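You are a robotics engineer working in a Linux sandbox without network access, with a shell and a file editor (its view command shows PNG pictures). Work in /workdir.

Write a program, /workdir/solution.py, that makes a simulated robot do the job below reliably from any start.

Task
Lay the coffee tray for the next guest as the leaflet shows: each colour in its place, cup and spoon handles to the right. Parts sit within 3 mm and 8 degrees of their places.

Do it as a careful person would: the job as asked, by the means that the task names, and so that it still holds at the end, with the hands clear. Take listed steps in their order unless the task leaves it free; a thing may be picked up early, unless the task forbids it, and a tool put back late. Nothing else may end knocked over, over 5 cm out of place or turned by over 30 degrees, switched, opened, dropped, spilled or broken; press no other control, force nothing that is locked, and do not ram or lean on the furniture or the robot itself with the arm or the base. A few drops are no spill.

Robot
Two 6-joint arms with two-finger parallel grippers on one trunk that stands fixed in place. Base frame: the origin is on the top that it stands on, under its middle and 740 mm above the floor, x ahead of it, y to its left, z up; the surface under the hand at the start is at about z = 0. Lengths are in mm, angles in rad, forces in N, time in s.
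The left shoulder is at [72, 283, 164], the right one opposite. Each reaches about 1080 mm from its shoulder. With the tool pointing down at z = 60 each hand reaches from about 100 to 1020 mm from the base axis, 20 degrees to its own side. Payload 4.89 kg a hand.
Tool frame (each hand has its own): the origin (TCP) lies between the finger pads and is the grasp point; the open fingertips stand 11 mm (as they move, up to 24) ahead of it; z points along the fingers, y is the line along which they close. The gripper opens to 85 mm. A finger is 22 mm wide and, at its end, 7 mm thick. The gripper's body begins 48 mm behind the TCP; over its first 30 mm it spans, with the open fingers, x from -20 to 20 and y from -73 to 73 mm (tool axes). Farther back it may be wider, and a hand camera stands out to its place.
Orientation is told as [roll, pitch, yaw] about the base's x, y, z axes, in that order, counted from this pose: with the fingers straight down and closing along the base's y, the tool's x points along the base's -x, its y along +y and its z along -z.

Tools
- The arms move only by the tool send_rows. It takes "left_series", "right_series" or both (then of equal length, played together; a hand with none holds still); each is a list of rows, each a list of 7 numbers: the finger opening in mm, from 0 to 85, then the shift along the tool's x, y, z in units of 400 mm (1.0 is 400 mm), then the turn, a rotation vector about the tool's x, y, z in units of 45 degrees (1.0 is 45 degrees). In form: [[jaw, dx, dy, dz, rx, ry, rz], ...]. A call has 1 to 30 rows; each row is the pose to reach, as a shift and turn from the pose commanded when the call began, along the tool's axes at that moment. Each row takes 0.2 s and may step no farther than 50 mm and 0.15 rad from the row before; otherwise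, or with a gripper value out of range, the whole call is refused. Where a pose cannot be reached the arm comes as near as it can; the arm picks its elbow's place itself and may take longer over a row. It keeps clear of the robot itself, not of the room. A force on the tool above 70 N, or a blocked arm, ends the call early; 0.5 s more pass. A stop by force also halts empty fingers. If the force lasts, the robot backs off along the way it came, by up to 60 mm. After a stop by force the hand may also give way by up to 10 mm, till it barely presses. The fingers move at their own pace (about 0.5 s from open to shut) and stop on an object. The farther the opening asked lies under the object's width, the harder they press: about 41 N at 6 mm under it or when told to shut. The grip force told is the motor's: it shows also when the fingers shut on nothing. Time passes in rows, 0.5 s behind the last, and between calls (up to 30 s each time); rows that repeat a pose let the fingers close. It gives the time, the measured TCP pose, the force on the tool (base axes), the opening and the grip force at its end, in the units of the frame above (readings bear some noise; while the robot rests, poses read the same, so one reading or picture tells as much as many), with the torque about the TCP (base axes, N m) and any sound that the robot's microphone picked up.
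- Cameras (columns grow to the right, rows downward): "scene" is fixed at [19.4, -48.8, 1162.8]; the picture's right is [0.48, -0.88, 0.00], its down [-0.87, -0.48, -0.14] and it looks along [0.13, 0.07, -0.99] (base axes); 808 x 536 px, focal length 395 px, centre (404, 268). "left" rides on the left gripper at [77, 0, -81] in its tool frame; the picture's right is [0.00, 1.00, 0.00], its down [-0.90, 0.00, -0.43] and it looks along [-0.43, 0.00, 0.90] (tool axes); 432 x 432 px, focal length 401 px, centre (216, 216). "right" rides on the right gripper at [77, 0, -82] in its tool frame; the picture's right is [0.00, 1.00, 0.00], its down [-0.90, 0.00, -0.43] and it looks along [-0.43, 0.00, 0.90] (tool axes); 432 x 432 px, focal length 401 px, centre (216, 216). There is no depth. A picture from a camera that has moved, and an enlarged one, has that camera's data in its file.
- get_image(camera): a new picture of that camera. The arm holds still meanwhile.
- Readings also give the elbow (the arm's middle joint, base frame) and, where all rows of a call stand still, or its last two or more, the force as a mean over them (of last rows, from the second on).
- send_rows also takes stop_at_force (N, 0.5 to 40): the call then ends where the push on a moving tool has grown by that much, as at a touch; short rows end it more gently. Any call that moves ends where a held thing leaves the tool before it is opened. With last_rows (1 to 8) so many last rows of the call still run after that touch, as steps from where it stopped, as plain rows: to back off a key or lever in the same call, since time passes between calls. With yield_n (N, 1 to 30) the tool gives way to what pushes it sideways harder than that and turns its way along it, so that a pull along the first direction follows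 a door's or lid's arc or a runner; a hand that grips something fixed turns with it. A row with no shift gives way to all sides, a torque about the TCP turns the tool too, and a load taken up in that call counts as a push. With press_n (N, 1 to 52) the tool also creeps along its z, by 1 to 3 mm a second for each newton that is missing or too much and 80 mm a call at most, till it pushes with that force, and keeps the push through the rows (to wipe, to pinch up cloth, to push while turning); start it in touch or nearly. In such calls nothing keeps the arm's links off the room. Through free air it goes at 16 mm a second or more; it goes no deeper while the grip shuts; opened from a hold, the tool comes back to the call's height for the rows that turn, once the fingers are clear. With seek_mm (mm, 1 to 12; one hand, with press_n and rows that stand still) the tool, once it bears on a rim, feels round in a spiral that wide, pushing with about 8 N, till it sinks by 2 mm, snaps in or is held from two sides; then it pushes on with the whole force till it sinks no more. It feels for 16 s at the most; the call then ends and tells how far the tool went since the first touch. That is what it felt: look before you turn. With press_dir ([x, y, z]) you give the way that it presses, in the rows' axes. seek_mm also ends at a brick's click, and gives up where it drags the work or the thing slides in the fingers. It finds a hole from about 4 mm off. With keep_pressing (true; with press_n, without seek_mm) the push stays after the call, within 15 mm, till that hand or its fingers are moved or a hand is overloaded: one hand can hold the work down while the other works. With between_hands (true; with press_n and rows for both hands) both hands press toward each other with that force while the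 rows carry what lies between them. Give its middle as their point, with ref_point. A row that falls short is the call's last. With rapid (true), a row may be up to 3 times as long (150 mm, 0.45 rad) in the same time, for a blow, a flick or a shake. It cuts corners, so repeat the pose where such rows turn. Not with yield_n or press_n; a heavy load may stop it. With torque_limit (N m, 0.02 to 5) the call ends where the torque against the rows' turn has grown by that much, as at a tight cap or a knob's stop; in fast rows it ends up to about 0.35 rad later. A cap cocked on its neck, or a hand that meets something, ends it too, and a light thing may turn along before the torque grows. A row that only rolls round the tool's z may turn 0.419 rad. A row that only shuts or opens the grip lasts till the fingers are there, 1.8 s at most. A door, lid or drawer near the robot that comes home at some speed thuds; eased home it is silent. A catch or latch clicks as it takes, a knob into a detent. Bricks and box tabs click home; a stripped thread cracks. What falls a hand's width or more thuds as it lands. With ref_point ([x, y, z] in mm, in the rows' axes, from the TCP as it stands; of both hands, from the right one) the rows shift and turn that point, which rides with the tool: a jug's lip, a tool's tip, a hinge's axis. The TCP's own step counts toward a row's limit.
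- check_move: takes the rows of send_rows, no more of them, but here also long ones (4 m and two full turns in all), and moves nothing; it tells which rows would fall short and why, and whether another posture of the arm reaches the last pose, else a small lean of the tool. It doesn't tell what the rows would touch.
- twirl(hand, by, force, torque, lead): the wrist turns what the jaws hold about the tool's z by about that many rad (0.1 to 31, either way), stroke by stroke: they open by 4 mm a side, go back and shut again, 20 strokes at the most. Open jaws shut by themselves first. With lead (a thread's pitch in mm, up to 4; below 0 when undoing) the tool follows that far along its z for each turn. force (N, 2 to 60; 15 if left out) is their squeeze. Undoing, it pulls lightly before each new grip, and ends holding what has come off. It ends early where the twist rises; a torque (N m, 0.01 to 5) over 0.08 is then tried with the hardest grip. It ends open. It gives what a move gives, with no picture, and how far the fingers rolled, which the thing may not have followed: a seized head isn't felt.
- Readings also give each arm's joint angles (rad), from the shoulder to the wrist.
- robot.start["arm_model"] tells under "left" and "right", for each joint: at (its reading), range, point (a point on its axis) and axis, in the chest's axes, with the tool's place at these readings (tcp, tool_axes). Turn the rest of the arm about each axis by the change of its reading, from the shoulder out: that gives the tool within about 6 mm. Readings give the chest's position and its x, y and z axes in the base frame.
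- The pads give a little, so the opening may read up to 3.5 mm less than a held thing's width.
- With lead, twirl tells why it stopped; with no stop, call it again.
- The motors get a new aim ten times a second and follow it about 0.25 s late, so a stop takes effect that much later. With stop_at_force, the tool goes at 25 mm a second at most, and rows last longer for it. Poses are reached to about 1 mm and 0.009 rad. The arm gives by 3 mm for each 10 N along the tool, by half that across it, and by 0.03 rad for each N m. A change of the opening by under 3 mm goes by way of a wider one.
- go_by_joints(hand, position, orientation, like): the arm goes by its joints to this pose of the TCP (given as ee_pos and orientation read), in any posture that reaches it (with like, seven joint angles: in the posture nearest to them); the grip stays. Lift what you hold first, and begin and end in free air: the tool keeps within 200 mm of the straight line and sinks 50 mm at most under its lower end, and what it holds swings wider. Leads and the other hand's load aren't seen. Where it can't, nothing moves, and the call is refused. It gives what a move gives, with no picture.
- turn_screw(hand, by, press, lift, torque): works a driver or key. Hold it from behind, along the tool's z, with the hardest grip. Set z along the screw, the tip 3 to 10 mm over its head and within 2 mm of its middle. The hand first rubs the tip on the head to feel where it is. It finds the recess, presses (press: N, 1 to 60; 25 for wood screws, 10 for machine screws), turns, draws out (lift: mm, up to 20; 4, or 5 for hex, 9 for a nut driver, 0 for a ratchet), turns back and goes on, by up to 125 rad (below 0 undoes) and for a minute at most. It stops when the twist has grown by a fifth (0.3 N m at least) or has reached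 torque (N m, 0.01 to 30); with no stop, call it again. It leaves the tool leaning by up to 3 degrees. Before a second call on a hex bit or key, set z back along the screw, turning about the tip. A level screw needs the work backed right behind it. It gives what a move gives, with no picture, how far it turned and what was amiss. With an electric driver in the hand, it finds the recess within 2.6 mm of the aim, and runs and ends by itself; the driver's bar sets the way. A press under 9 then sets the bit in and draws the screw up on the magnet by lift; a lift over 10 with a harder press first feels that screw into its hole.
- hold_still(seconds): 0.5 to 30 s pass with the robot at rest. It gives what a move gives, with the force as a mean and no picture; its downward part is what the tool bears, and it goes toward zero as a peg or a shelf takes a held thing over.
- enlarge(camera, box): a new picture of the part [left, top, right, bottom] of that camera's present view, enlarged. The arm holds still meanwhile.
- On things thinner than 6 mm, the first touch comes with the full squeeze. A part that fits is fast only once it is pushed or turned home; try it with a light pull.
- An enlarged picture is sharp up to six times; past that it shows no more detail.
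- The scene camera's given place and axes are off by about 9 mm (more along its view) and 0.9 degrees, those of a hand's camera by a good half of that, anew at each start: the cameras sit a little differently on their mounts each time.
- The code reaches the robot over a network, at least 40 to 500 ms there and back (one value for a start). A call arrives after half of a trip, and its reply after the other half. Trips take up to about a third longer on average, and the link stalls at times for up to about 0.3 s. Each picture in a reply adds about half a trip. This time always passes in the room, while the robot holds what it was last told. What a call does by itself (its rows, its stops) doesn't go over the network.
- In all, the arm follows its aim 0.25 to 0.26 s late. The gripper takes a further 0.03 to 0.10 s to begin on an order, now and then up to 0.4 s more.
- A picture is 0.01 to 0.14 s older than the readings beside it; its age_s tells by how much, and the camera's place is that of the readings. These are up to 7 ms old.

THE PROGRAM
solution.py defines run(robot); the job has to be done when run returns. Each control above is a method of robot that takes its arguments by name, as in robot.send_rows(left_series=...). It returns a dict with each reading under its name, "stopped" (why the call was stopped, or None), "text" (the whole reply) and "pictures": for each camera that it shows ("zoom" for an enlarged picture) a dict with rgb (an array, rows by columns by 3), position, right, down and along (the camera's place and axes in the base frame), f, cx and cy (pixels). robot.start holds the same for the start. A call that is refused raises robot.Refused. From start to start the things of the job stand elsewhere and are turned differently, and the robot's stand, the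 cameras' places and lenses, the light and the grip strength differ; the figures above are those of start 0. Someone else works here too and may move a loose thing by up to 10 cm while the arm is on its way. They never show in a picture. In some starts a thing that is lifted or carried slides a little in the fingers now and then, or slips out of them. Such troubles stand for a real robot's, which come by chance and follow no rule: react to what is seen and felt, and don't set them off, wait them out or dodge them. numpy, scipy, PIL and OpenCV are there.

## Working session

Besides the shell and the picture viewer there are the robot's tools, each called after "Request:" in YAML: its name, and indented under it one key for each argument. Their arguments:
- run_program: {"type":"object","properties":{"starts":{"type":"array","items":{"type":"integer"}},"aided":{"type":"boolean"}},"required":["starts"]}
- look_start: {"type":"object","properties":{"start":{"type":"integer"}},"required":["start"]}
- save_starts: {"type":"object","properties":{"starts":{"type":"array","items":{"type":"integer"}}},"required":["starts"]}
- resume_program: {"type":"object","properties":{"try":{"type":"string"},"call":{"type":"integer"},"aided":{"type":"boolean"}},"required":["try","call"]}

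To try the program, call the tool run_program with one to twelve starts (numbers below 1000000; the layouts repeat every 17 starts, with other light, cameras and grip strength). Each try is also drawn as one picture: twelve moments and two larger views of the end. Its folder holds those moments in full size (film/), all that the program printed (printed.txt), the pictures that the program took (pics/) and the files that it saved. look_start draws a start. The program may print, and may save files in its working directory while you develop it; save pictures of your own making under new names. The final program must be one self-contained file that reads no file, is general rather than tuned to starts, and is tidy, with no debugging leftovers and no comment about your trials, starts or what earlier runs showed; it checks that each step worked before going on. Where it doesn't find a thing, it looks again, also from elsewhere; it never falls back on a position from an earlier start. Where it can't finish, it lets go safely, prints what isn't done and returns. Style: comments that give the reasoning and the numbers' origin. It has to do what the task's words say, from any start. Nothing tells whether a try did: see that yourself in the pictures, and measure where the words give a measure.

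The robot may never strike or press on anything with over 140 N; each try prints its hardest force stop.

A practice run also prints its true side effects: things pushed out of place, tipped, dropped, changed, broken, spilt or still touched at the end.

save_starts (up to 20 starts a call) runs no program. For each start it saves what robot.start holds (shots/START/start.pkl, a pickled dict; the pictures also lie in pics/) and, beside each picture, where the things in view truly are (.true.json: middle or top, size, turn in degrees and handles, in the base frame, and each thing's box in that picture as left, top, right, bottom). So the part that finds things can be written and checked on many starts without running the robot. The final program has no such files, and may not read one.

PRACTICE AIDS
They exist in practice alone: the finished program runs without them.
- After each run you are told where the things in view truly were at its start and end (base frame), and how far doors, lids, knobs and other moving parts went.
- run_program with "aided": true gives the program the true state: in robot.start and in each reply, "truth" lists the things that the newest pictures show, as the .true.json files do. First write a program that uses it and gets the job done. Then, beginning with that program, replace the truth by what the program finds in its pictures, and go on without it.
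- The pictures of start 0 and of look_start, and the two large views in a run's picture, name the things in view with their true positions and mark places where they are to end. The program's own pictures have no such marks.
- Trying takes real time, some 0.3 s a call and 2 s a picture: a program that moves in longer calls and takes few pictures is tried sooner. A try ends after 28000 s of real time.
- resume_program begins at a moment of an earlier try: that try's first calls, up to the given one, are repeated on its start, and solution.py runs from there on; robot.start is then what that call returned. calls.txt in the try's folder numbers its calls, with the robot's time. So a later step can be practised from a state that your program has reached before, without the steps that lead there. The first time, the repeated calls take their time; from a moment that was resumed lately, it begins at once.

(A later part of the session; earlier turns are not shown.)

```bash
cd /workdir && sed -n 1,420p src/e_job.py
```

```text
# ------------------------------------------------------------------------- finding the things

@dataclass(eq=False)
class Sort:
    """Parts that may stand in for each other."""
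    kind: Kind
    tint: np.ndarray


@dataclass(eq=False)
class Thing:
    sort: Sort
    pose: np.ndarray
    quality: float = 1.0


@dataclass(eq=False)
class Place:
    name: str
    sort: Sort
    seat: np.ndarray        # the part's pose in the tray's frame
    thing: Thing = None     # once it lies there
    trouble: str = "its turn did not come"


def top_of(thing):
    return apply(thing.pose, thing.sort.kind.points)[:, 2].max()


def tip_height(pose, grip):
    return apply(pose, oblong(11, 0, tip_lead(grip.width)))[:, 2].min()


def coincide(view, first, second):
    """Whether two sightings claim the same spot, on the table or in the picture."""
    def covers(thing, other):
        pixels = view.project(apply(thing.pose, thing.sort.kind.points)).astype(np.float32)
        middle = view.project(apply(other.pose, other.sort.kind.middle))
        return cv2.pointPolygonTest(cv2.convexHull(pixels), middle.tolist(), False) > 0

    apart = norm(first.pose[:2, 3] - second.pose[:2, 3])
    return apart < 28 or apart < 60 and covers(first, second) and covers(second, first)


class Scene:
    """What is known of the table, and the looking that it takes to know it."""

    def __init__(self, robot):
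        self.arms = [Arm(robot, "left"), Arm(robot, "right")]
        self.room = Room(self.arms)
        self.arm = None         # the one at work; the other is parked
        self.tray = None
        self.places = []
        self.loose = []
        self.last_seen = None   # where a part was lost from sight
        self.failures = []      # (sort, spot) of the tries that got no grip on a part
        self.fallen = set()     # sorts of which a part may lie anyhow
        self.searched = set()   # sorts for which the whole table has been searched

    def park(self, arm):
        """Turn the arm away from the table's middle, with its hand high over everything."""
        for turn in arm.outward * np.array([1.25, 1.0, 0.7]):
            pose = tool_frame(apply(frame(arm.base * (1, 1, 0), turn), (420, 0, 450)), turn)
            if distance(arm.pose, pose) < 20 or self.room.travel(arm, pose):
                return
        raise Mishap("the %s arm cannot get out of the way" % arm.name)

    def use(self, arm):
        if arm is not self.arm:
            self.park(self.arms[1 - self.arms.index(arm)])
            self.arm = arm

    def free_views(self, arm, poses, points):
        return [pose for pose, gap in zip(poses, self.room.clearance(arm, poses, 85))
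                if gap > 15 and self.room.in_sight(arm, pose, points).all()]

    def look_from(self, arm, poses, points):
        """Go to the first of the poses that is free and shows the points, and take a picture."""
        if not len(arm.load):
            arm.opening = 85.0
        for pose in self.free_views(arm, poses, points)[:6]:
            with suppress(Mishap):
                if self.room.travel(arm, pose):
                    return arm.look()
        return None

    def look_at(self, arm, target, far, lean=0.15):
        """A picture of a point from above, with as little turning of the hand as will do."""
        poses = [arm.viewpoint(target, far, arm.yaw + turn, lean + more) for more in (0, 0.25, 0.5)
                 for turn in sorted(np.arange(-7, 9) * 0.4, key=abs)]
        return self.look_from(arm, poses, target[None])

    def set_tray(self, tray):
        self.tray = tray
        self.room.solids["tray"] = [prism(points, tray) for points in TRAY_BLOCKS]

    def find_tray(self):
        for arm in self.arms:
            # 400 mm is well over the leaflet, the tallest thing on the table.
            arm.glide(shifted(arm.pose, (-60, 0, 400 - arm.pose[2, 3])), 40)
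        # The hands start to either side of the job.
        middle = np.mean([arm.pose[1, 3] for arm in self.arms])
        poses = [frame(yaw=yaw) for yaw in np.radians(np.arange(-15, 16, 1.5))]
        for y in middle + np.array([0, -250, 250, -500, 500, -750, 750, -125, 125]):
            arm = self.arms[1] if y < 100 else self.arms[0]
            self.use(arm)
            target = np.array([330, y, 0])
            view = self.look_at(arm, target, 560)
            for _, pose in search(view, TRAY, poses, target, (200, 250), 0.3)[:1] if view else ():
                score, tray = refine([view], TRAY, pose, on_table(pose))
                log("tray", round(score, 2), tray[:3, 3])
                if score > 0.45:
                    self.set_tray(tray)
                    # The wall, and what stands beyond the job's left end: a lampshade of 110 mm,
                    # and further on taller things.
                    self.room.solids["wall"] = [prism(block(100, 3000, 0, 3000, (AREA_X[1] + 100, 0)), tray)]
                    self.room.solids["beyond"] = [
                        prism(block(500, 500, 0, height, (0, AREA_Y[1] + 500 + gap)), tray)
                        for gap, height in ((5, 115), (180, 320))]
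                    # Until the leaflet is measured, all the room where it may stand is barred.
                    self.room.solids["leaflet"] = [
                        leaflet_solid(tray @ frame((TRAY_HALF[0] + 10, 0, 0)), 110)]
                    return
        raise Mishap("the tray was not found")

    def calibrate(self, arm):
        """Find the camera's true mount from views of the tray at several turns and leans."""
        middle = apply(self.tray, (0, 0, TRAY_TOP))
        if norm(middle[:2] - arm.base[:2]) > 800:
            return
        self.use(arm)
        facing = np.arctan2(*(middle - arm.base)[1::-1])
        for _ in range(2):
            views = []
            for along, turn, lean, far in ((-70, 0, 0.15, 380), (70, -0.9, 0.6, 330), (0, -1.9, 0.45, 240),
                                           (-90, 0, 0.45, 230), (100, 0.2, 0.3, 260), (0, 1.7, 0.5, 330)):
                target = apply(self.tray, (0, along * arm.outward, TRAY_TOP))
                poses = [arm.viewpoint(target, far + more, facing + turn * less * arm.outward, lean + tilt)
                         for less in (1, 0.8, 0.5) for more in (0, 60) for tilt in (0, 0.2, -0.2)]
                views.append(self.look_from(arm, poses, target[None]))
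            views = [view for view in views if view]
            if len(views) < 4:
                return
            tray, match = calibrate(views, self.tray)
            log(arm.name, len(views), round(match, 2), tray[:3, 3], round(angles(tray)[0], 4), arm.mount[:3, 3], rotvec(arm.mount) * 1000)
            if match > 0.6:
                arm.tray = tray
                return self.set_tray(tray)
            arm.mount = np.eye(4)
            self.refind_tray()

    def move_tray(self, tray):
        """The arm at work has seen the tray at another pose; what lies in it has moved along."""
        move = tray @ inv(self.tray if self.arm.tray is None else self.arm.tray)
        log("TRAY MOVED", (move @ self.tray - self.tray)[:2, 3], np.degrees(angles(move)[0]).round(2))
        self.set_tray(move @ self.tray)
        for arm in self.arms:
            arm.tray = None if arm.tray is None else move @ arm.tray
        for place in self.places:
            if place.thing:
                self.put(place.thing, move @ place.thing.pose)

    def refind_tray(self):
        view = self.look_at(self.arm, self.tray[:3, 3], 430)
        poses = [frame(yaw=angles(self.tray)[0] + yaw)
                 for yaw in np.radians(np.arange(-30, 31, 1.5))]
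        hits = search(view, TRAY, poses, self.tray[:3, 3], (120, 120), 0.2) if view else []
        if not hits:
            raise Mishap("the tray is not to be seen")
        log("refind tray", hits[0][0])
        self.move_tray(follow_tray(refine([view], TRAY, hits[0][1], on_table(hits[0][1]))[1], view, 1.0))

    def read_leaflet(self):
        """Measure where the leaflet stands, and list the places with the colours that it shows."""
        arm, heading = self.arm, angles(self.tray)[0]
        poses = [frame((0, 0, 0), heading + yaw) @ frame((0, 100, 0))
                 for yaw in np.radians(np.arange(-20, 21, 2))]
        for y, far in ((-100, 380), (-100, 470), (0, 420), (-200, 420)):
            target = apply(self.tray, (190, y, 45))
            view = self.look_from(arm, [arm.viewpoint(target, far, heading + yaw, lean)
                                        for yaw in (0, 0.3, -0.3) for lean in (0.75, 0.6)],
                                  apply(self.tray, [(100, y, 40)]))
            hits = search(view, LEAFLET, poses, target * (1, 1, 0), (80, 150), 0.7) if view else []
            if hits:
                break
        else:
            raise Mishap("the leaflet was not found")
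        pose = refine([view], LEAFLET, hits[0][1], on_table(hits[0][1]))[1]
        zoom = arm.enlarge(view, apply(pose @ PANEL, (0, 0, 0)), 75)
        score, pose = refine([zoom], LEAFLET, pose, on_table(pose))
        log("leaflet", round(hits[0][0], 2), round(score, 2), apply(pose, (96.5, 0, 0)))
        self.room.solids["leaflet"] = [leaflet_solid(pose)]

        panel = pose @ PANEL
        paper = zoom.colour(apply(panel, grid((-100, 0, 100), (-215, 215))))
        white = self.white(view) * paper.mean() / self.white(view).mean()
        for kind, seats in STEPS:
            sort = Sort(kind, kind.tint)
            for number, (x, y) in enumerate(seats, 1):
                if kind.tint is None:
                    printed = zoom.colour(apply(panel, grid(x + np.arange(-2, 3), y + np.arange(-6, 7))))
                    # The paper is about twice as bright as the table.
                    sort = Sort(kind, tint(1.9 * printed, white))
                    log(kind.name, sort.tint)
                name = kind.name if len(seats) == 1 else "%s %d" % (kind.name, number)
                self.places.append(Place(name, sort, frame((x, y, kind.floor), HANDLE_RIGHT)))

    def cells(self, spacing, on_tray=False):
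        """Points all over the free table."""
        cells = grid(np.arange(*AREA_X, spacing), np.arange(*AREA_Y, spacing))
        cells = apply(self.tray, cells)
        return cells[self.in_area(cells, on_tray)]

    def in_area(self, points, on_tray):
        """At which of the points a part could be."""
        x, y, _ = apply(inv(self.tray), points).T
        feet = [(arm.base * (1, 1, 0), arm.base, 90) for arm in self.arms]
        fixtures = self.room.solids["leaflet"] + self.room.solids["wall"]
        return ((AREA_X[0] <= x) & (AREA_Y[0] <= y) & (y < AREA_Y[1])
                & (on_tray | (abs(x) > TRAY_HALF[0] + 8) | (abs(y) > TRAY_HALF[1] + 8))
                & (gaps(points * (1, 1, 0), fixtures, MAST + feet) > 12))

    def white(self, view):
        """The table's colour in this view; if it shows too little of it, as it was last seen."""
        cells = self.cells(15)
        cells = cells[self.room.in_sight(view.arm, view.tool, cells, 0.52)]
        if view.shows(cells).sum() > 20 or view.arm.white is None:
            view.arm.white = view.colour(cells) if len(cells) else np.median(view.rgb, axis=(0, 1))
        return view.arm.white

    def put(self, thing, pose):
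        """Note where a part is, so that the arms keep clear of it and of its stand."""
        kind, thing.pose = thing.sort.kind, pose
        self.room.solids[thing] = [prism(hull, pose) for hull in kind.shape.hulls]
        waits = upright(pose) and abs(pose[2, 3] - kind.waiting) < 0.1
        self.room.solids[thing, "stand"] = [prism(points, pose) for points in kind.stand if waits]

    def add(self, thing):
        self.loose.append(thing)
        self.put(thing, thing.pose)

    def forget(self, thing):
        self.room.solids.pop(thing, None)
        self.room.solids.pop((thing, "stand"), None)
        if thing in self.loose:
            self.loose.remove(thing)

    def trust(self, thing):
        """A sighting's quality, halved for each try that has failed at its spot."""
        return thing.quality / 2 ** sum(sort is thing.sort and norm(spot - thing.pose[:2, 3]) < 20
                                        for sort, spot in self.failures)

    def at_hand(self, sort):
        return sum(thing.sort is sort and self.trust(thing) > 0.17 for thing in self.loose)

    def missing(self, sort):
        return sum(place.sort is sort and not place.thing for place in self.places) > self.at_hand(sort)

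    def judge(self, view, white, kind, score, pose):
        """The thing that a fit stands for; its quality tells how well outline and colour agree."""
        # Steel is as bright or as dark as what it mirrors.
        tints = [tint(view.colour(apply(pose, points)), white) * ((0.7, 0.7, 0.4) if kind is SPOON else 1)
                 for points in ([kind.patch] if upright(pose) else [kind.patch, kind.core])]
        alike, sort = best_of((likeness(seen, place.sort.tint), place.sort) for seen in tints
                              for place in self.places if place.sort.kind is kind)
        if kind is MILK and not upright(pose):      # only its top is blue
            alike = max(alike, likeness(tints[1], WHITE))
        if kind is POT and upright(pose):           # unlike its lid, it is white in the middle
            alike *= 1 - likeness(tint(view.colour(apply(pose, ring(12, 43.6))), white), TEAL)
        return Thing(sort, pose, score * np.sqrt(alike))

    def credible(self, view, thing, on_tray=False):
        middle = apply(thing.pose, [thing.sort.kind.middle])
        return (thing.quality > 0.22 and self.in_area(middle, on_tray)[0]
                and self.room.in_sight(view.arm, view.tool, middle, 0.52)[0])

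    def sightings(self, view, white, kind):
        """The parts of a kind that a view seems to show, on the table or on their stand."""
        poses = [frame((0, 0, kind.waiting), angles(self.tray)[0] + HANDLE_RIGHT + turn)
                 for turn in ((0, -0.06, 0.06, -0.12, 0.12) if kind.stand else (0,))]
        hits = search(view, CUP_RIM if kind is CUP else kind.shape, poses, *view.footprint(), 0.33)
        found = [self.judge(view, white, kind, *sharpen(view, kind, pose)) for score, pose in hits
                 if self.credible(view, self.judge(view, white, kind, score, pose))]
        return [thing for thing in found if thing.quality > 0.25]

    def notice(self, view):
        """Bring the list of loose parts up to date with a view of the table."""
        arm, white = view.arm, self.white(view)
        for thing in list(self.loose):
            kind = thing.sort.kind
            if (self.room.in_sight(arm, view.tool, apply(thing.pose, kind.points)).all()
                    and locate(view, kind, thing.pose, 6)[0] < 0.25):
                log("   gone", view.index, kind.name, thing.pose[:2, 3])
                self.forget(thing)
        kinds = dict.fromkeys(place.sort.kind for place in self.places if not place.thing)
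        found = [thing for kind in kinds for thing in self.sightings(view, white, kind)]
        for thing in sorted(found, key=lambda thing: -thing.quality):
            kind = thing.sort.kind
            rivals = [other for other in self.loose if coincide(view, thing, other)]
            if any(other.sort is thing.sort for other in rivals):
                continue
            # From afar, round things pass for each other, and any strip or blotch can look
            # somewhat like a part; enlarged, they do not.
            others = []
            if rivals or thing.quality < 0.65 or kind is SPOON:
                if not self.missing(thing.sort):
                    continue
                zoom = arm.enlarge(view, apply(thing.pose, kind.middle), 25 + abs(kind.points).max())
                thing, *others = [self.judge(zoom, white, each.sort.kind, *locate(zoom, each.sort.kind, each.pose, 6))
                                  for each in [thing] + rivals]
                log("   zoom", zoom.index, kind.name, round(thing.quality, 2), thing.pose[:2, 3], [(o.sort.kind.name, round(float(o.quality), 2)) for o in others])
            if thing.quality > max([0.4] + [other.quality for other in others]):
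                for other in rivals:
                    self.forget(other)
                self.add(thing)
                log("   seen", view.index, kind.name, round(thing.quality, 2), thing.pose[:2, 3])

    def hunt(self, view, sort):
        """Look in a view for a part that may have fallen, and so may lie anyhow, even on the tray."""
        kind, known, white = sort.kind, list(self.loose), self.white(view)
        self.notice(view)
        leads = [thing for thing in self.loose if thing.sort is sort and thing not in known]
        for thing in leads:
            self.forget(thing)
        self.hide_known(view)
        middle, half = view.footprint()
        for poses in resting_poses(kind, view.pixel_size(middle), TRAY_TOP / 2):
            leads += [self.judge(view, white, kind, *hit)
                      for hit in search(view, kind.shape, poses, middle, half, 0.3)]
        leads = [thing for thing in leads if thing.sort is sort and self.credible(view, thing, on_tray=True)]
        spots, found = [], []
        for lead in sorted(leads, key=lambda thing: -self.trust(thing)):
            spot = apply(lead.pose, kind.middle)
            if len(spots) < 4 and all(norm(spot - other) > 25 for other in spots):
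                spots.append(spot)
                log("   lead", view.index, round(lead.quality, 2), spot, round(np.degrees(tilt_of(lead.pose))))
                found += self.examine(sort, spot)
                if found and self.trust(found[-1]) > 0.6:
                    break
        if found:
            self.add(max(found, key=self.trust))

    def hide_known(self, view):
        for thing in self.loose + [place.thing for place in self.places if place.thing]:
            view.hide(thing.sort.kind.shape, thing.pose, 1.5)

    def examine(self, sort, spot):
        """The part near a point as two close views show it, in a list; empty if they show none."""
        arm = self.arm
        top = self.look_at(arm, spot, 220)
        side = self.look_from(arm, [arm.viewpoint(spot, 220, arm.yaw + way * turn, lean) for lean in (0.6, 0.45)
                                    for turn in (1.2, 0.8, 1.6, 2.2, 0.4, 0) for way in (1, -1)], spot[None])
        if not (top and side):
            return []
        white = self.white(top)
        self.hide_known(top)
        self.hide_known(side)
        thing = self.judge(top, white, sort.kind, *locate_stray(top, side, sort.kind, spot))
        log("   examined", top.index, side.index, round(thing.quality, 2), thing.pose[:3, 3], np.degrees(angles(thing.pose)).round(), err(sort.kind, thing.pose))
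        return [thing] if thing.sort is sort and thing.quality > 0.4 else []

    def look_for(self, thing, spot, fallen=False):
        """A part is not as it was thought to be: look round the spot where it was last."""
        sort, self.last_seen = thing.sort, np.r_[spot[:2], 0]
        self.forget(thing)
        if fallen:
            self.fallen.add(sort)
            self.searched.discard(sort)
        view = self.look_at(self.arm, self.last_seen, 340)
        if view and sort not in self.fallen:
            self.notice(view)
        if view and (sort in self.fallen or self.missing(sort)):
            self.hunt(view, sort)

    def survey(self, sorts, far, fallen=False):
        """Look over the table from so far until all the parts of these sorts have been seen."""
        cells = self.cells(30, on_tray=fallen) + (0, 0, 25)
        unseen = np.ones(len(cells), bool)
        for own_side in (True, False):
            for arm in sorted(self.arms, key=lambda arm: arm is not self.arm):
                if arm.tray is None:
                    continue
                untried = unseen & (norm(cells[:, :2] - arm.base[:2], axis=1) < 950)
                if own_side and all(other.tray is not None for other in self.arms):
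                    untried &= cells[:, 1] * arm.outward > -40
                while untried.sum() > (12 if own_side else 0) and any(map(self.missing, sorts)):
                    self.use(arm)
                    target, view = self.look_over(arm, cells[untried], far)
                    if view:
                        unseen &= ~self.room.in_sight(arm, arm.pose, cells)
                        if fallen:
                            self.hunt(view, sorts[0])
                        else:
                            self.notice(view)
                    untried &= unseen & (norm(cells - target, axis=1) > 70)

    def look_over(self, arm, cells, far):
        """A picture that takes in as many of the cells as it can, and the cell that it aims at."""
        worth = np.ones(len(cells))
        if self.last_seen is not None:
            worth /= 1 + (norm(cells - self.last_seen, axis=1) / 200) ** 2
        crowd = np.exp(-(norm(cells[:, None] - cells, axis=-1) / (0.35 * far)) ** 4) @ worth
        target = cells[crowd.argmax()]
        poses = self.free_views(arm, [arm.viewpoint(target, far, yaw, lean) for lean in (0.1, 0.35)
                                      for yaw in np.arange(12) * np.pi / 6], target[None])
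        poses.sort(key=lambda pose: 4 * abs(arm.posture(pose)[1] - arm.yaw)
                   - self.room.in_sight(arm, pose, cells).sum())
        return target, self.look_from(arm, poses, target[None])

    def find(self, sort):
        """A loose part of this sort; if none is known, looks everywhere, and then more closely."""
        for far, fallen in ((430, False), (340, True)):
            if not self.at_hand(sort) and sort not in self.searched:
                self.survey([sort], far, fallen)
        if not self.at_hand(sort):
            self.searched.add(sort)
        things = [thing for thing in self.loose if thing.sort is sort]
        if not things:
            raise NotFound("it was not found")
        # One that lies on the tray may be in the way of the next.
```

```bash
cd /workdir && sed -n 420,800p src/e_job.py; cat src/z_dev.py
```

```text
        # One that lies on the tray may be in the way of the next.
        return max(things, key=lambda thing: self.trust(thing) * (
            1 if self.in_area(thing.pose[None, :3, 3], False)[0] else 3))


# ----------------------------------------------------------------------------- laying the tray

HOVER = 22.0    # a held part waits this high over its seat's edge, so the camera sees the seat


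@dataclass(eq=False)
class Hold:
    thing: Thing
    grip: Grip
    pose: np.ndarray        # of the part in the tool's frame


class Job(Scene):
    def goal(self, place):
        """Where the part has to go, as the arm at work measures it."""
        goal = self.arm.tray @ place.seat
        if place.sort.kind is LID:
            goal[:2, 3] = self.place_of(POT).thing.pose[:2, 3]
        return goal

    def place_of(self, kind):
        return next(place for place in self.places if place.sort.kind is kind)

    def in_place(self, place, pose):
        # The task allows 3 mm and 8 degrees; the rest is left for the error of measuring.
        off = inv(self.goal(place)) @ pose
        turn = tilt_of(off) if place.sort.kind.round else norm(rotvec(off))
        return norm(off[:3, 3]) < 2.2 and turn < np.radians(6)

    def costs(self, poses, opening, ignore=()):
        """For each tool pose, how cramped and twisted the hand would be; infinite if barred."""
        def gap(poses, height):
            return self.room.clearance(arm, above(poses, height), opening, NO_LOAD, ignore)

        arm, costs = self.arm, np.full(len(poses), np.inf)
        free = np.flatnonzero(gap(poses, 0) > 0.5)
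        # The gap under the fingertips is small by design, so room is judged a little higher up.
        rooms = 1.5 * np.minimum(gap(poses[free], 8), 10) + np.minimum(gap(poses[free], 70), 15)
        for index, room in zip(free[rooms > 10], rooms[rooms > 10]):
            pose = poses[index]
            twist = arm.posture(pose)[1] - np.arctan2(*(pose[:3, 3] - arm.base)[1::-1])
            costs[index] = 30 - room + 0.7 * abs(twist)
        return costs

    def aversion(self, poses):
        """The further cost of tool poses that are like ones tried in vain."""
        return sum(15 * np.exp(-(distance(poses, other) / 30) ** 2) for other in self.arm.barred)

    def in_turn(self, poses, costs):
        """Indices of tool poses to try, the most promising first."""
        costs = np.array(costs)
        for _ in range(min(12, np.isfinite(costs).sum())):
            index = np.argmin(costs + self.aversion(poses))
            yield index
            costs[index] = np.inf
            self.arm.barred.append(poses[index])

    def reach_for(self, thing, place):
        """Bring a hand over a part; returns the grip, and the tool's pose for it.

        If no grip lets a hand lay the part, any will do that lets it move the part elsewhere.
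        """
        kind = thing.sort.kind
        arms = sorted((arm for arm in self.arms if arm.tray is not None),
                      key=lambda arm: norm(thing.pose[:2, 3] - arm.base[:2]) - 150 * (arm is self.arm))
        for direct, arm in itertools.product((True, False), arms):
            self.use(arm)
            poses = np.array([thing.pose @ kind.spins @ grip.pose for grip in kind.grips])
            costs = np.array([grip.cost + self.costs(picks, grip.opening, [thing])
                              for grip, picks in zip(kind.grips, poses)])
            for grip, row in zip(kind.grips, costs):
                if direct and np.isfinite(row).any():
                    lays = self.goal(place) @ kind.spins @ grip.pose
                    row += (self.costs(lays, grip.opening, [thing]) + self.aversion(lays)).min()
            poses = poses.reshape(-1, 4, 4)
            for index in self.in_turn(poses, costs.ravel()):
                grip, pose = kind.grips[index // len(kind.spins)], poses[index]
                arm.opening = grip.opening
                # Below 85 mm the fingertips could meet a part that someone has moved there.
                height = max(85, top_of(thing) + 20) - tip_height(pose, grip)
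                if self.room.travel(arm, above(pose, height), [pose]):
                    log("plan", arm.name, direct, round(costs.ravel()[index], 1), np.degrees(angles(pose @ FINGERS_DOWN)).round())
                    return grip, pose
        self.look_for(thing, thing.pose[:3, 3])
        raise Mishap("neither hand can grip it")

    def close_in(self, thing, grip, pose):
        """Look at the part from just over it; returns the tool's pose for the grip, corrected."""
        arm, kind = self.arm, thing.sort.kind
        height = top_of(thing) + 8 - tip_height(pose, grip)
        if arm.feel(above(pose, height), 5):
            raise Mishap("something is in the way")
        view = arm.look()
        seen = self.judge(view, self.white(view), kind, *(fit := locate(view, kind, thing.pose, 10, False)))
        log("  close", view.index, round(fit[0], 2), round(seen.quality, 2), seen.pose[:3, 3], (seen.pose - thing.pose)[:2, 3], round(np.degrees(angles(seen.pose)[0]), 1), err(kind, seen.pose))
        # A cup that has been moved may have been turned too.
        if (fit[0] < 0.45 or seen.sort is not thing.sort
                or kind is CUP and distance(seen.pose, thing.pose) > 4):
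            raise Mishap("it is not where it was seen")
        pose = seen.pose @ inv(thing.pose) @ pose
        self.put(thing, seen.pose)
        arm.glide(above(pose, height - 4))
        return pose

    def grasp(self, thing, grip, pose):
        arm = self.arm
        if arm.feel(pose, 4):
            # The lowest grips leave less room over the table than the arm may be off.
            if arm.pose[2, 3] > pose[2, 3] + 2.5:
                raise Mishap("the fingers touched something")
            arm.glide(above(arm.aim, 1))
        # 6 mm under the part's width gives the full squeeze.
        arm.set_fingers(grip.width - 8)
        off = apply(inv(pose), arm.pose[:3, 3])
        log("  grip", arm.width, off)
        if not self.holds(grip):
            raise Mishap("the grip missed")
        # The fingers centre the part between them, but leave the tool's other errors as they are.
        hold = Hold(thing, grip, shifted(inv(pose) @ thing.pose, -off * (1, 0, 1)))
        arm.carry(thing.sort.kind, hold.pose)
        self.room.solids.setdefault("stands", []).extend(self.room.solids[thing, "stand"])
        self.forget(thing)
        return hold

    def holds(self, grip):
        # The soft pads make the opening read up to 3.5 mm under the part's width.
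        return max(grip.width - 6, 2) < self.arm.width < grip.width + 4

    def carry_to(self, hold, goals, height, costs=0.0):
        """Bring the held part so high over the best of some poses; returns which it was."""
        poses = goals @ inv(hold.pose)
        for index in self.in_turn(poses, costs + self.costs(poses, hold.grip.opening)):
            if self.room.travel(self.arm, above(poses[index], height), [poses[index]]):
                return index
        raise Mishap("it cannot be laid as it is held")

    def check_hold(self, view, hold):
        """Measure how the part sits in the fingers; returns how far it has moved there."""
        kind = hold.thing.sort.kind
        if not self.holds(hold.grip):
            raise Mishap("it slipped out of the fingers")
        score, seen = locate_in_hand(view, kind, hold.pose)
        log("  held", view.index, round(score, 2), (seen - hold.pose)[:3, 3], np.degrees(rotvec(seen @ inv(hold.pose))).round(1), self.arm.width, err(kind, view.tool @ seen))
        moved = distance(seen, hold.pose) if score > 0.3 else 0
        if moved:
            hold.pose = seen
            self.arm.carry(kind, seen)
        view.hide(kind.shape, view.tool @ hold.pose, 2)
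        return moved

    def tray_in(self, view, spread):
        """The tray's pose in a close view of it, or None if it is not where it should be."""
        shown = view.open
        self.hide_known(view)
        tray = follow_tray(view.arm.tray, view, spread)
        match = tray_match(tray, view)
        view.open = shown
        log("  tray", round(match, 2), (tray - view.arm.tray)[:2, 3], np.degrees(angles(tray)[0]).round(2))
        return tray if match > 0.5 else None

    def insert(self, place, hold):
        """Carry the part to its seat and lower it in; returns its pose there."""
        arm, kind = self.arm, place.sort.kind
        # The seats leave a millimetre of play, and the arm may be off by as much.
        seeks, tray_checked = [3, 3, 6], False
        arm.glide(above(arm.aim, kind.depth + HOVER), 10)
        for _ in range(6):
            spin = kind.spins[self.carry_to(hold, self.goal(place) @ kind.spins, kind.depth + HOVER)]
            view = arm.look()
            if self.check_hold(view, hold) > 6:
                continue
            if self.tray_in(view, 0.5) is not None or tray_checked:
                pose = self.goal(place) @ spin @ inv(hold.pose)
                if self.lower(pose, kind.depth, seeks.pop(0)):
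                    if kind is SPOON:
                        self.touch_up(pose)
                    return pose @ hold.pose
                arm.glide(above(pose, kind.depth + HOVER), 10)
                arm.barred.append(pose)
                if not seeks:
                    break
            # The tray is loose; someone, or the feeling for the seat, may have shifted it.
            self.refind_tray()
            tray_checked = True
        raise Mishap("it would not go into its seat")

    def lower(self, pose, depth, seek):
        """Lower the held part through the seat's edge, `depth` over pose; True if it got in."""
        arm = self.arm
        if arm.feel(above(pose, depth + 8), 5):
            return False
        arm.glide(above(pose, depth + 3), 8)
        log("  over", (arm.pose - pose)[:3, 3], (arm.aim - pose)[:3, 3])
        touched = arm.feel(above(pose, -3), 1.5)
        log("  down", touched, (arm.pose - pose)[:3, 3])
        # From this height down the seat guides the part, and it settles when let go.
        inside = pose[2, 3] + 0.6 * depth
        if touched and arm.pose[2, 3] > inside:
            stopped = arm.send([arm.aim] * 3, press_n=5, seek_mm=seek, press_dir=(-arm.aim[2, :3]).tolist())
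            log("  seek", (arm.pose - pose)[:3, 3], stopped)
        return arm.pose[2, 3] < inside

    def touch_up(self, pose):
        """Nothing centres a spoon in its lane, so it is set down anew until the arm hits the spot."""
        arm = self.arm
        for _ in range(4):
            if norm((arm.pose - pose)[:2, 3]) < 1:
                return
            arm.glide(above(pose, arm.pose[2, 3] - pose[2, 3] + 2.5))
            arm.feel(above(pose, -3), 1.5)
            log("  again", (arm.pose - pose)[:3, 3])

    def set_down(self, hold):
        """Put the held part on a free spot near the tray, upright if the grip allows."""
        arm, kind = self.arm, hold.thing.sort.kind
        spots = self.cells(40)
        solids = [solid for group in self.room.solids.values() for solid in group]
        feet = [(other.base * (1, 1, 0), other.base, 180) for other in self.arms]
        room = np.minimum(gaps(spots, solids, MAST + feet) - kind.radius, 60)
        ranks = np.argsort(norm(spots - self.tray[:3, 3], axis=1) + 0.3 * norm(spots - arm.pose[:3, 3], axis=1) - 10 * room)
        rests = [(40 * tilt_of(poses[0]), frame(yaw=yaw) @ poses[0] @ spin)
                 for poses in resting_poses(kind, 1.0, 0.0) for yaw in np.arange(12) * np.pi / 6
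                 for spin in (kind.spins[:1] if upright(poses[0]) else kind.spins)]
        goal = None
        for spot in spots[ranks[room[ranks] > 20][:9:3]]:
            with suppress(Mishap):
                goals = shifted(np.array([pose for _, pose in rests]), spot)
                # Fingertips that reach under the part come down on the table first.
                goals[:, 2, 3] += [max(0, 1 - tip_height(goal @ inv(hold.pose), hold.grip)) for goal in goals]
                goal = goals[self.carry_to(hold, goals, HOVER, np.array([cost for cost, _ in rests]))]
                break
        # Even with no way to a free spot, the part is lowered until it rests rather than dropped.
        arm.feel(above(arm.aim, -3 - apply(arm.aim, arm.load[:, :3])[:, 2].min()), 1.5)
        log("  set down", arm.pose[:3, 3], goal is not None and round(np.degrees(tilt_of(goal))))

    def let_go(self, grip):
        arm = self.arm
        arm.load = NO_LOAD
        arm.set_fingers(grip.opening)
        arm.glide(above(arm.aim, 60), 15)

    def sits(self, view, place):
        """Whether a view shows the part properly in its place."""
        kind, goal = place.sort.kind, self.goal(place)
        score, pose = locate(view, kind, goal, 10)
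        seen = self.judge(view, self.white(view), kind, score, pose)
        log("  laid", place.name, view.index, round(score, 2), round(seen.quality, 2), (pose - goal)[:2, 3], round(np.degrees(angles(inv(goal) @ pose)[0]), 1), err(kind, pose))
        # An empty seat or the open pot has much the outline of a part, but not its colour.
        good = score > 0.4 and seen.quality > 0.25 and seen.sort is place.sort and self.in_place(place, pose)
        if good:
            self.put(place.thing, pose)
        return good

    def inspect(self, place):
        """Look whether the part is properly in its place, and return the view that shows it so."""
        kind = place.sort.kind
        # Only a slanting view shows whether a packet is all the way down.
        for lean in (0.45, 0.15) if kind is PACKET else (0.15, 0.4):
            view = self.look_at(self.arm, apply(self.goal(place), kind.middle), 220, lean)
            if view is None:
                continue
            tray = self.tray_in(view, 1.5)
            if tray is None:
                self.refind_tray()
            elif (shift := distance(tray, self.arm.tray)) > 0.8:
                # One view is hardly better than a millimetre, so a small shift is half believed.
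                self.move_tray(between(self.arm.tray, tray, 0.5 if shift < 1.5 else 1))
            if self.sits(view, place):
                return view
        thing, place.thing = place.thing, None
        self.look_for(thing, thing.pose[:3, 3], fallen=True)
        raise Mishap("it does not sit in its place")

    def attempt(self, place):
        """One try at laying a part. Whatever happens, the hand is empty and raised after it."""
        thing, hold = self.find(place.sort), None
        if self.in_place(place, thing.pose):
            self.loose.remove(thing)
            place.thing = thing
            return
        self.failures.append((thing.sort, thing.pose[:2, 3]))
        grip, pose = self.reach_for(thing, place)
        try:
            hold = self.grasp(thing, grip, self.close_in(thing, grip, pose))
            self.failures.pop()
            self.put(thing, self.insert(place, hold))
        except TROUBLES as mishap:
            log("MISHAP!", mishap)
            self.arm.barred.append(pose)
            if hold and self.holds(grip):
                with suppress(Mishap):
                    self.set_down(hold)
            spot = (self.arm.pose @ hold.pose if hold else thing.pose)[:3, 3]
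            self.let_go(grip)
            self.look_for(thing, spot, fallen=bool(hold))
            raise
        place.thing = thing
        self.let_go(grip)
        self.inspect(place)

    def lay(self, place):
        if place.sort.kind is LID and not self.place_of(POT).thing:
            place.trouble = "the sugar pot is not in its place"
            return
        for _ in range(6):
            try:
                return self.attempt(place)
            except TROUBLES as mishap:
                log("MISHAP", mishap)
                place.trouble = str(mishap)
                if isinstance(mishap, NotFound):
                    return

    def review(self):
        """Check all that is laid once more, as later work or someone else may have upset it."""
        view = None
        for place in self.places:
            # The lid hides the pot, and stands for both.
            if place.thing and place.sort.kind is not POT and not (view and self.sits(view, place)):
                try:
                    view = self.inspect(place)
                except TROUBLES as mishap:
                    log("MISHAP", mishap)
                    place.trouble = str(mishap)

    def prepare(self):
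        self.find_tray()
        first = self.arm
        self.calibrate(first)
        self.read_leaflet()
        self.calibrate(self.arms[1 - self.arms.index(first)])
        if all(arm.tray is None for arm in self.arms):
            raise Mishap("neither camera could be calibrated on the tray")
        # A part that has not been seen is also an obstacle that the arms do not know of.
        for far in (480, 380):
            self.survey([place.sort for place in self.places], far)

    def lay_all(self):
        done = -1
        for _ in range(4):
            self.searched.clear()
            for place in self.places:
                if not place.thing:
                    log("==", place.name)
                    checkpoint(self)
                    self.lay(place)
            log("== review")
            checkpoint(self)
            self.review()
            before, done = done, sum(bool(place.thing) for place in self.places)
            if done in (before, len(self.places)):
                return


def run(robot):
    job = Job(robot)
    finish(job)


def finish(job):
    for _ in range(2):
        try:
            if not job.places:
                job.prepare()
            job.lay_all()
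            break
        except TROUBLES as mishap:
            print("Interrupted: %s." % mishap)
    for arm in job.arms:
        with suppress(Mishap):
            job.park(arm)
    undone = [place for place in job.places if not place.thing]
    for place in undone:
        print("Not done: %s (%s)." % (place.name, place.trouble))
    if not undone:
        print("The tray is laid." if job.places else "Not done: nothing is laid.")


# ======================= DEV HARNESS =======================
import pickle as _pickle, sys as _sys, time as _time, traceback as _tb
_real_run = run
_LOG = {'views': [], 'calls': [], 'states': {}}
_out = open('dev.txt', 'w') if __name__ != 'core' else _sys.stdout
_print = print
_clock = [0]
def log(*a):
    if len(a) > 1 and isinstance(a[1], Exception) and not isinstance(a[1], Mishap): a = a + ('BUG', _tb.format_exc())
    _print('%6.1f' % _clock[0], *a, file=_out, flush=True)
def print(*a):
    log('PRINT', *a); _print(*a)
def wrap(a): return (a + np.pi) % (2 * np.pi) - np.pi
_NAMES = {'tea packet': 'tea packet', 'capsule': 'coffee capsule', 'milk pot': 'milk pot', 'sugar pot': 'sugar pot', 'lid': 'sugar pot lid', 'cup': 'espresso cup', 'spoon': 'espresso spoon'}
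_truth = [None]
def err(kind, pose):
    mid = apply(pose, kind.middle)
    c = [t for t in _truth[0] or [] if t['name'] == _NAMES[kind.name]]
    if not c: return ''
    t = min(c, key=lambda t: norm(mid - t['centre']))
    return 'TRUE-est %s yaw %s tilt %s' % ((t['centre'] - mid).round(1), '' if kind.round else round(float(np.degrees(wrap(np.radians(t['yaw']) - angles(pose)[0]))), 1), t.get('tilt'))
import io as _io, base64 as _b64
_NAMED = {k: v for k, v in list(globals().items()) if isinstance(v, (Kind, Shape)) or (isinstance(v, type) and v.__module__ == __name__)}
def checkpoint(job):
    if __name__ == 'core': return
    robot = job.arms[0].robot
    class P(_pickle.Pickler):
        def persistent_id(s, o):
            if o is robot: return 'robot'
            for k, v in _NAMED.items():
                if v is o: return k
    f = _io.BytesIO(); P(f).dump(job); _LOG['states'][robot.n] = f.getvalue(); log('   checkpoint', robot.n)
def _restore(robot, data):
    class U(_pickle.Unpickler):
        def persistent_load(s, k): return robot if k == 'robot' else _NAMED[k]
    return U(_io.BytesIO(data)).load()
_RESUME = None; _MAX = 1500
_DROP = {}
_cur = [None]
_lay = Job.lay
def _lay2(self, place):
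    _cur[0] = place.name; return _lay(self, place)
Job.lay = _lay2
_follow = Arm.follow
def _follow2(self, poses):
    poses = list(poses)
    if len(self.load) and _cur[0] in _DROP and len(poses) > 9:
        k = int(_DROP.pop(_cur[0]) * (len(poses) - 1)) + 1; o = self.opening
        if k > 26: _follow(self, poses[:k - 20]); poses = poses[k - 20:]; k = 20
        rows = self.series(poses[:k + 3])[self.name + '_series']
        for r in rows[k:]: r[0] = min(85, self.width + 10)
        self._read(self.robot.send_rows(**{self.name + '_series': rows})); self.aim = self.pose
        self.set_fingers(o); log('FORCED DROP', self.pose[:3, 3], self.width)
        raise Mishap('the held thing left the tool')
    return _follow(self, poses)
Arm.follow = _follow2
class _Proxy:
    def __init__(s, r): s._r = r; s.start = r.start; s.Refused = r.Refused; s.n = 0
    def __getattr__(s, k):
        f = getattr(s._r, k)
        def g(**kw):
            s.n += 1
            r = f(**kw)
            if 'clock' in r: _clock[0] = r['clock']
            if r.get('stopped') and not ('stop_at_force' in kw and 'force' in r['stopped'][:60]): log('   call', s.n, k, 'STOPPED', r['stopped'][:300])
            if k == 'send_rows':
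                known = ('clock', 'left_', 'right_', 'chest', 'head pan')
                extra = [l for l in r['text'].split('\n') if not l.startswith(known) and 'joints allow a turn' not in l and not (r.get('stopped') and r['stopped'] in l)]
                if extra: log('   call', s.n, 'SAYS', str(extra)[:300])
            _LOG['calls'].append((s.n, k, kw, {a: b for a, b in r.items() if a not in ('pictures',)}))
            s.last = r
            if r.get('pictures'): _truth[0] = r.get('truth')
            if s.n > _MAX: raise SystemError("too many calls")
            return r
        return g
_vi = View.__init__
def _vinit(self, picture, arm):
    _vi(self, picture, arm)
    if __name__ == 'core': return
    self.index = len(_LOG['views'])
    _LOG['views'].append(dict(picture=picture, arm=arm.name, tool=arm.pose, width=arm.width, mount=arm.mount, call=arm.robot.n,
        truth=arm.robot.last.get('truth'), caller=[f.name for f in _tb.extract_stack()[-7:-1]], tray=arm.tray))
View.__init__ = _vinit
def run(robot):
    np.set_printoptions(precision=2, suppress=True, linewidth=170)
    t = _time.time(); c = _time.process_time()
    try:
        p = _Proxy(robot)
        if _RESUME:
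            p.n = _RESUME[0]; finish(_restore(p, _b64.b64decode(_RESUME[1])))
        else: _real_run(p)
    except Exception:
        log(_tb.format_exc()); _print(_tb.format_exc()[-600:])
    _LOG['start'] = robot.start
    _pickle.dump(_LOG, open('log.pkl', 'wb'))
    _print('real %.0f cpu %.0f views %d' % (_time.time() - t, _time.process_time() - c, len(_LOG['views'])))
```

```bash
cd /workdir && cat dv.py t44.py t12.py sm.py; ls runs; cat ed.py
```

```text
import pickle,time,glob,sys,os
import numpy as np
from core import *
import core
from mont import mont
np.set_printoptions(precision=2, suppress=True, linewidth=170)
class R: pass
class Run:
    def __init__(s,d):
        s.d=d;s.L=pickle.load(open(d+'/log.pkl','rb'));r=R();r.start=s.L['start'] if 'left' in s.L['start'].get('pictures',{}) and 'arm_model' in s.L['start'] else pickle.load(open('shots/%d/start.pkl'%(int(d.split('start')[-1])%17),'rb'));s.robot=r
        s.arms={n:Arm(r,n) for n in('left','right')};s.views=s.L['views'];s.calls=s.L['calls']
        s.mount={};s.tray={}
        for v in s.views:
            s.mount[v['arm']]=v['mount']
            if v['tray'] is not None: s.tray[v['arm']]=v['tray']
        for n,m in s.mount.items(): s.arms[n].mount=m
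    def put(s,name,tool,width=85):
        a=s.arms[name];a.pose=a.aim=tool;a.width=width;a.tray=s.tray.get(name);return a
    def V(s,i):
        v=s.views[i];w=View(v['picture'],s.put(v['arm'],v['tool'],v['width']));w.index=i;return w
    def idx(s,caller,arm=None): return [i for i,v in enumerate(s.views) if caller in v['caller'] and arm in(None,v['arm'])]
def draw(view,items,scale=1):
    im=cv2.resize(view.rgb.astype(np.uint8),None,fx=scale,fy=scale,interpolation=cv2.INTER_CUBIC)
    for shape,pose,label in items:
        pts,_=outline(shape,pose,view)
        px=(view.project(apply(pose,pts))+.5)*scale
        for q in px: cv2.circle(im,(int(q[0]),int(q[1])),0 if scale<2 else 1,(255,255,0),-1)
        if label and len(px): cv2.putText(im,label,(int(px[:,0].min()),int(px[:,1].min())-3),0,.4,(255,255,0))
    return im
import re,sys
for d in ('017_start9','020_start3','022_start5'):
    L=open('runs/%s/dev.txt'%d).read().split('\n');cur=''
    for i,l in enumerate(L):
        if '== ' in l: cur=l
        if 'examined' in l and 'spoon' in cur:
            s=re.search(r"\['([\d.]+) t(\d+) z(-?\d+)",L[i-1]);q=l.split()[4]
            e=[float(x) for x in re.search(r'TRUE-est \[([^]]*)\]',l).group(1).split()] if 'TRUE' in l else [99]
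            ok=max(map(abs,e))<10
            if ok or float(s.group(1))>0.36: print(d,'TRUE ' if ok else 'false',s.groups(),q,l.split()[2:4],e if ok else '')
from t5 import *
r=Run(sys.argv[1]);idx=list(map(int,sys.argv[2:]))
ims=[]
for i in idx:
    V=r.V(i);T=truths(r.views[i]['truth'] or [])
    ims.append(draw(V,[(k.shape,p,'%s %.2f'%(k.name[:4],score_of(V,k.shape,p))) for k,p in T if V.shows(p[:3,3])]))
mont(ims,'v/m.png',4,labels=idx)
import sys,re
# notable lines of a run, at most N
N=int(sys.argv[1])
num=lambda s:[float(x) for x in s.split()]
for d in sys.argv[2:]:
    L=[re.sub(r' +',' ',l.rstrip()).replace('array','').replace('TRUE-est','T') for l in open(d+'/dev.txt')]
    out=[];place='';chk=0
    first=next((l.split()[0] for l in L if ' == ' in l),'')
    for i,l in enumerate(L):
        if ' == ' in l: place=l.split('== ')[1];continue
        keep=bool(re.search(r'MISHAP!|Traceback|Error|STOPPED|refind|SOUND| lead | examined |set down| gone |plan \w+ False|PRINT not done: \[\(',l)) and 'left the tool' not in l or 'MISHAP! stopped' in l
        if 'it sank and bears' in l: continue
        if 'MISHAP ' in l and not any('MISHAP! '+l.split('MISHAP ')[1] in x for x in L[:i]): keep=True
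        if 'SAYS' in l and not re.search(r"SAYS \['the |it sank and bears",l): keep=True
        if place and re.search(' seen | zoom ',l): keep=True
        if ' check ' in l: chk+=1
        m=re.search(r'held \d+ (\S+) \[([^\]]*)\] \[([^\]]*)\]',l)
        if m and (float(m[1])<.5 or max(map(abs,num(m[2])))>2.6 or max(map(abs,num(m[3])))>3): keep=True
        m=re.search(r'close \d+ (\S+) (\S+) \[[^\]]*\] \[([^\]]*)\]',l)
        if m and (float(m[1])<.55 or float(m[2])<.3 or max(map(abs,num(m[3])))>4): keep=True
        m=re.search(r'laid \D+\d? \d+ (\S+) (\S+) \[([^\]]*)\] (\S+)',l)
        if m and place!='review' and (float(m[1])<.55 or float(m[2])<.33 or sum(x*x for x in num(m[3]))>1.8**2 or abs(float(m[4]))>3): keep=True
        m=re.search(r' tray (\S+) \[([^\]]*)\]',l)
        if m and place and float(m[1])<.55: keep=True
        m=re.search(r' seek \[([^\]]*)\]',l)
        if m and num(m[1])[2]>3: keep=True
        m=re.search(r'TRAY MOVED \[([^\]]*)\]',l)
        if m and max(map(abs,num(m[1])))>1: keep=True
        if keep: out.append(('%s|'%(place[:3]+place[-1:])+l)[:135].replace('; the commanded pose is now the measured one',''))
    print('#####',d,'setup',first,'end',next(l.split()[0] for l in L[::-1] if re.match(r' ?\d',l)),'seeks',sum(' seek ' in l for l in L),'refused',chk)
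    print('\n'.join(out[:N]))
    if len(out)>N: print('...',len(out)-N,'more')
002_start1
003_start6
004_start6
005_start6
006_start1
006_start10
006_start15
006_start9
007_start0
008_start0
009_start1
010_start1
011_start1
012_start1
013_start0
014_start2
014_start3
014_start4
014_start5
015_start2
016_start2
016_start4
017_start1
017_start6
017_start7
017_start8
017_start9
018_start9
019_start9
020_start3
021_start5
022_start5
def edit(p,*pairs):
    s=open(p).read()
    for a,b in zip(pairs[::2],pairs[1::2]):
        assert s.count(a)==1,(s.count(a),a)
        s=s.replace(a,b)
    open(p,'w').write(s)
def cut(p,a,b,new):
    s=open(p).read();i=s.index(a);j=s.index(b,i) if b else len(s)
    open(p,'w').write(s[:i]+new+s[j:])
```

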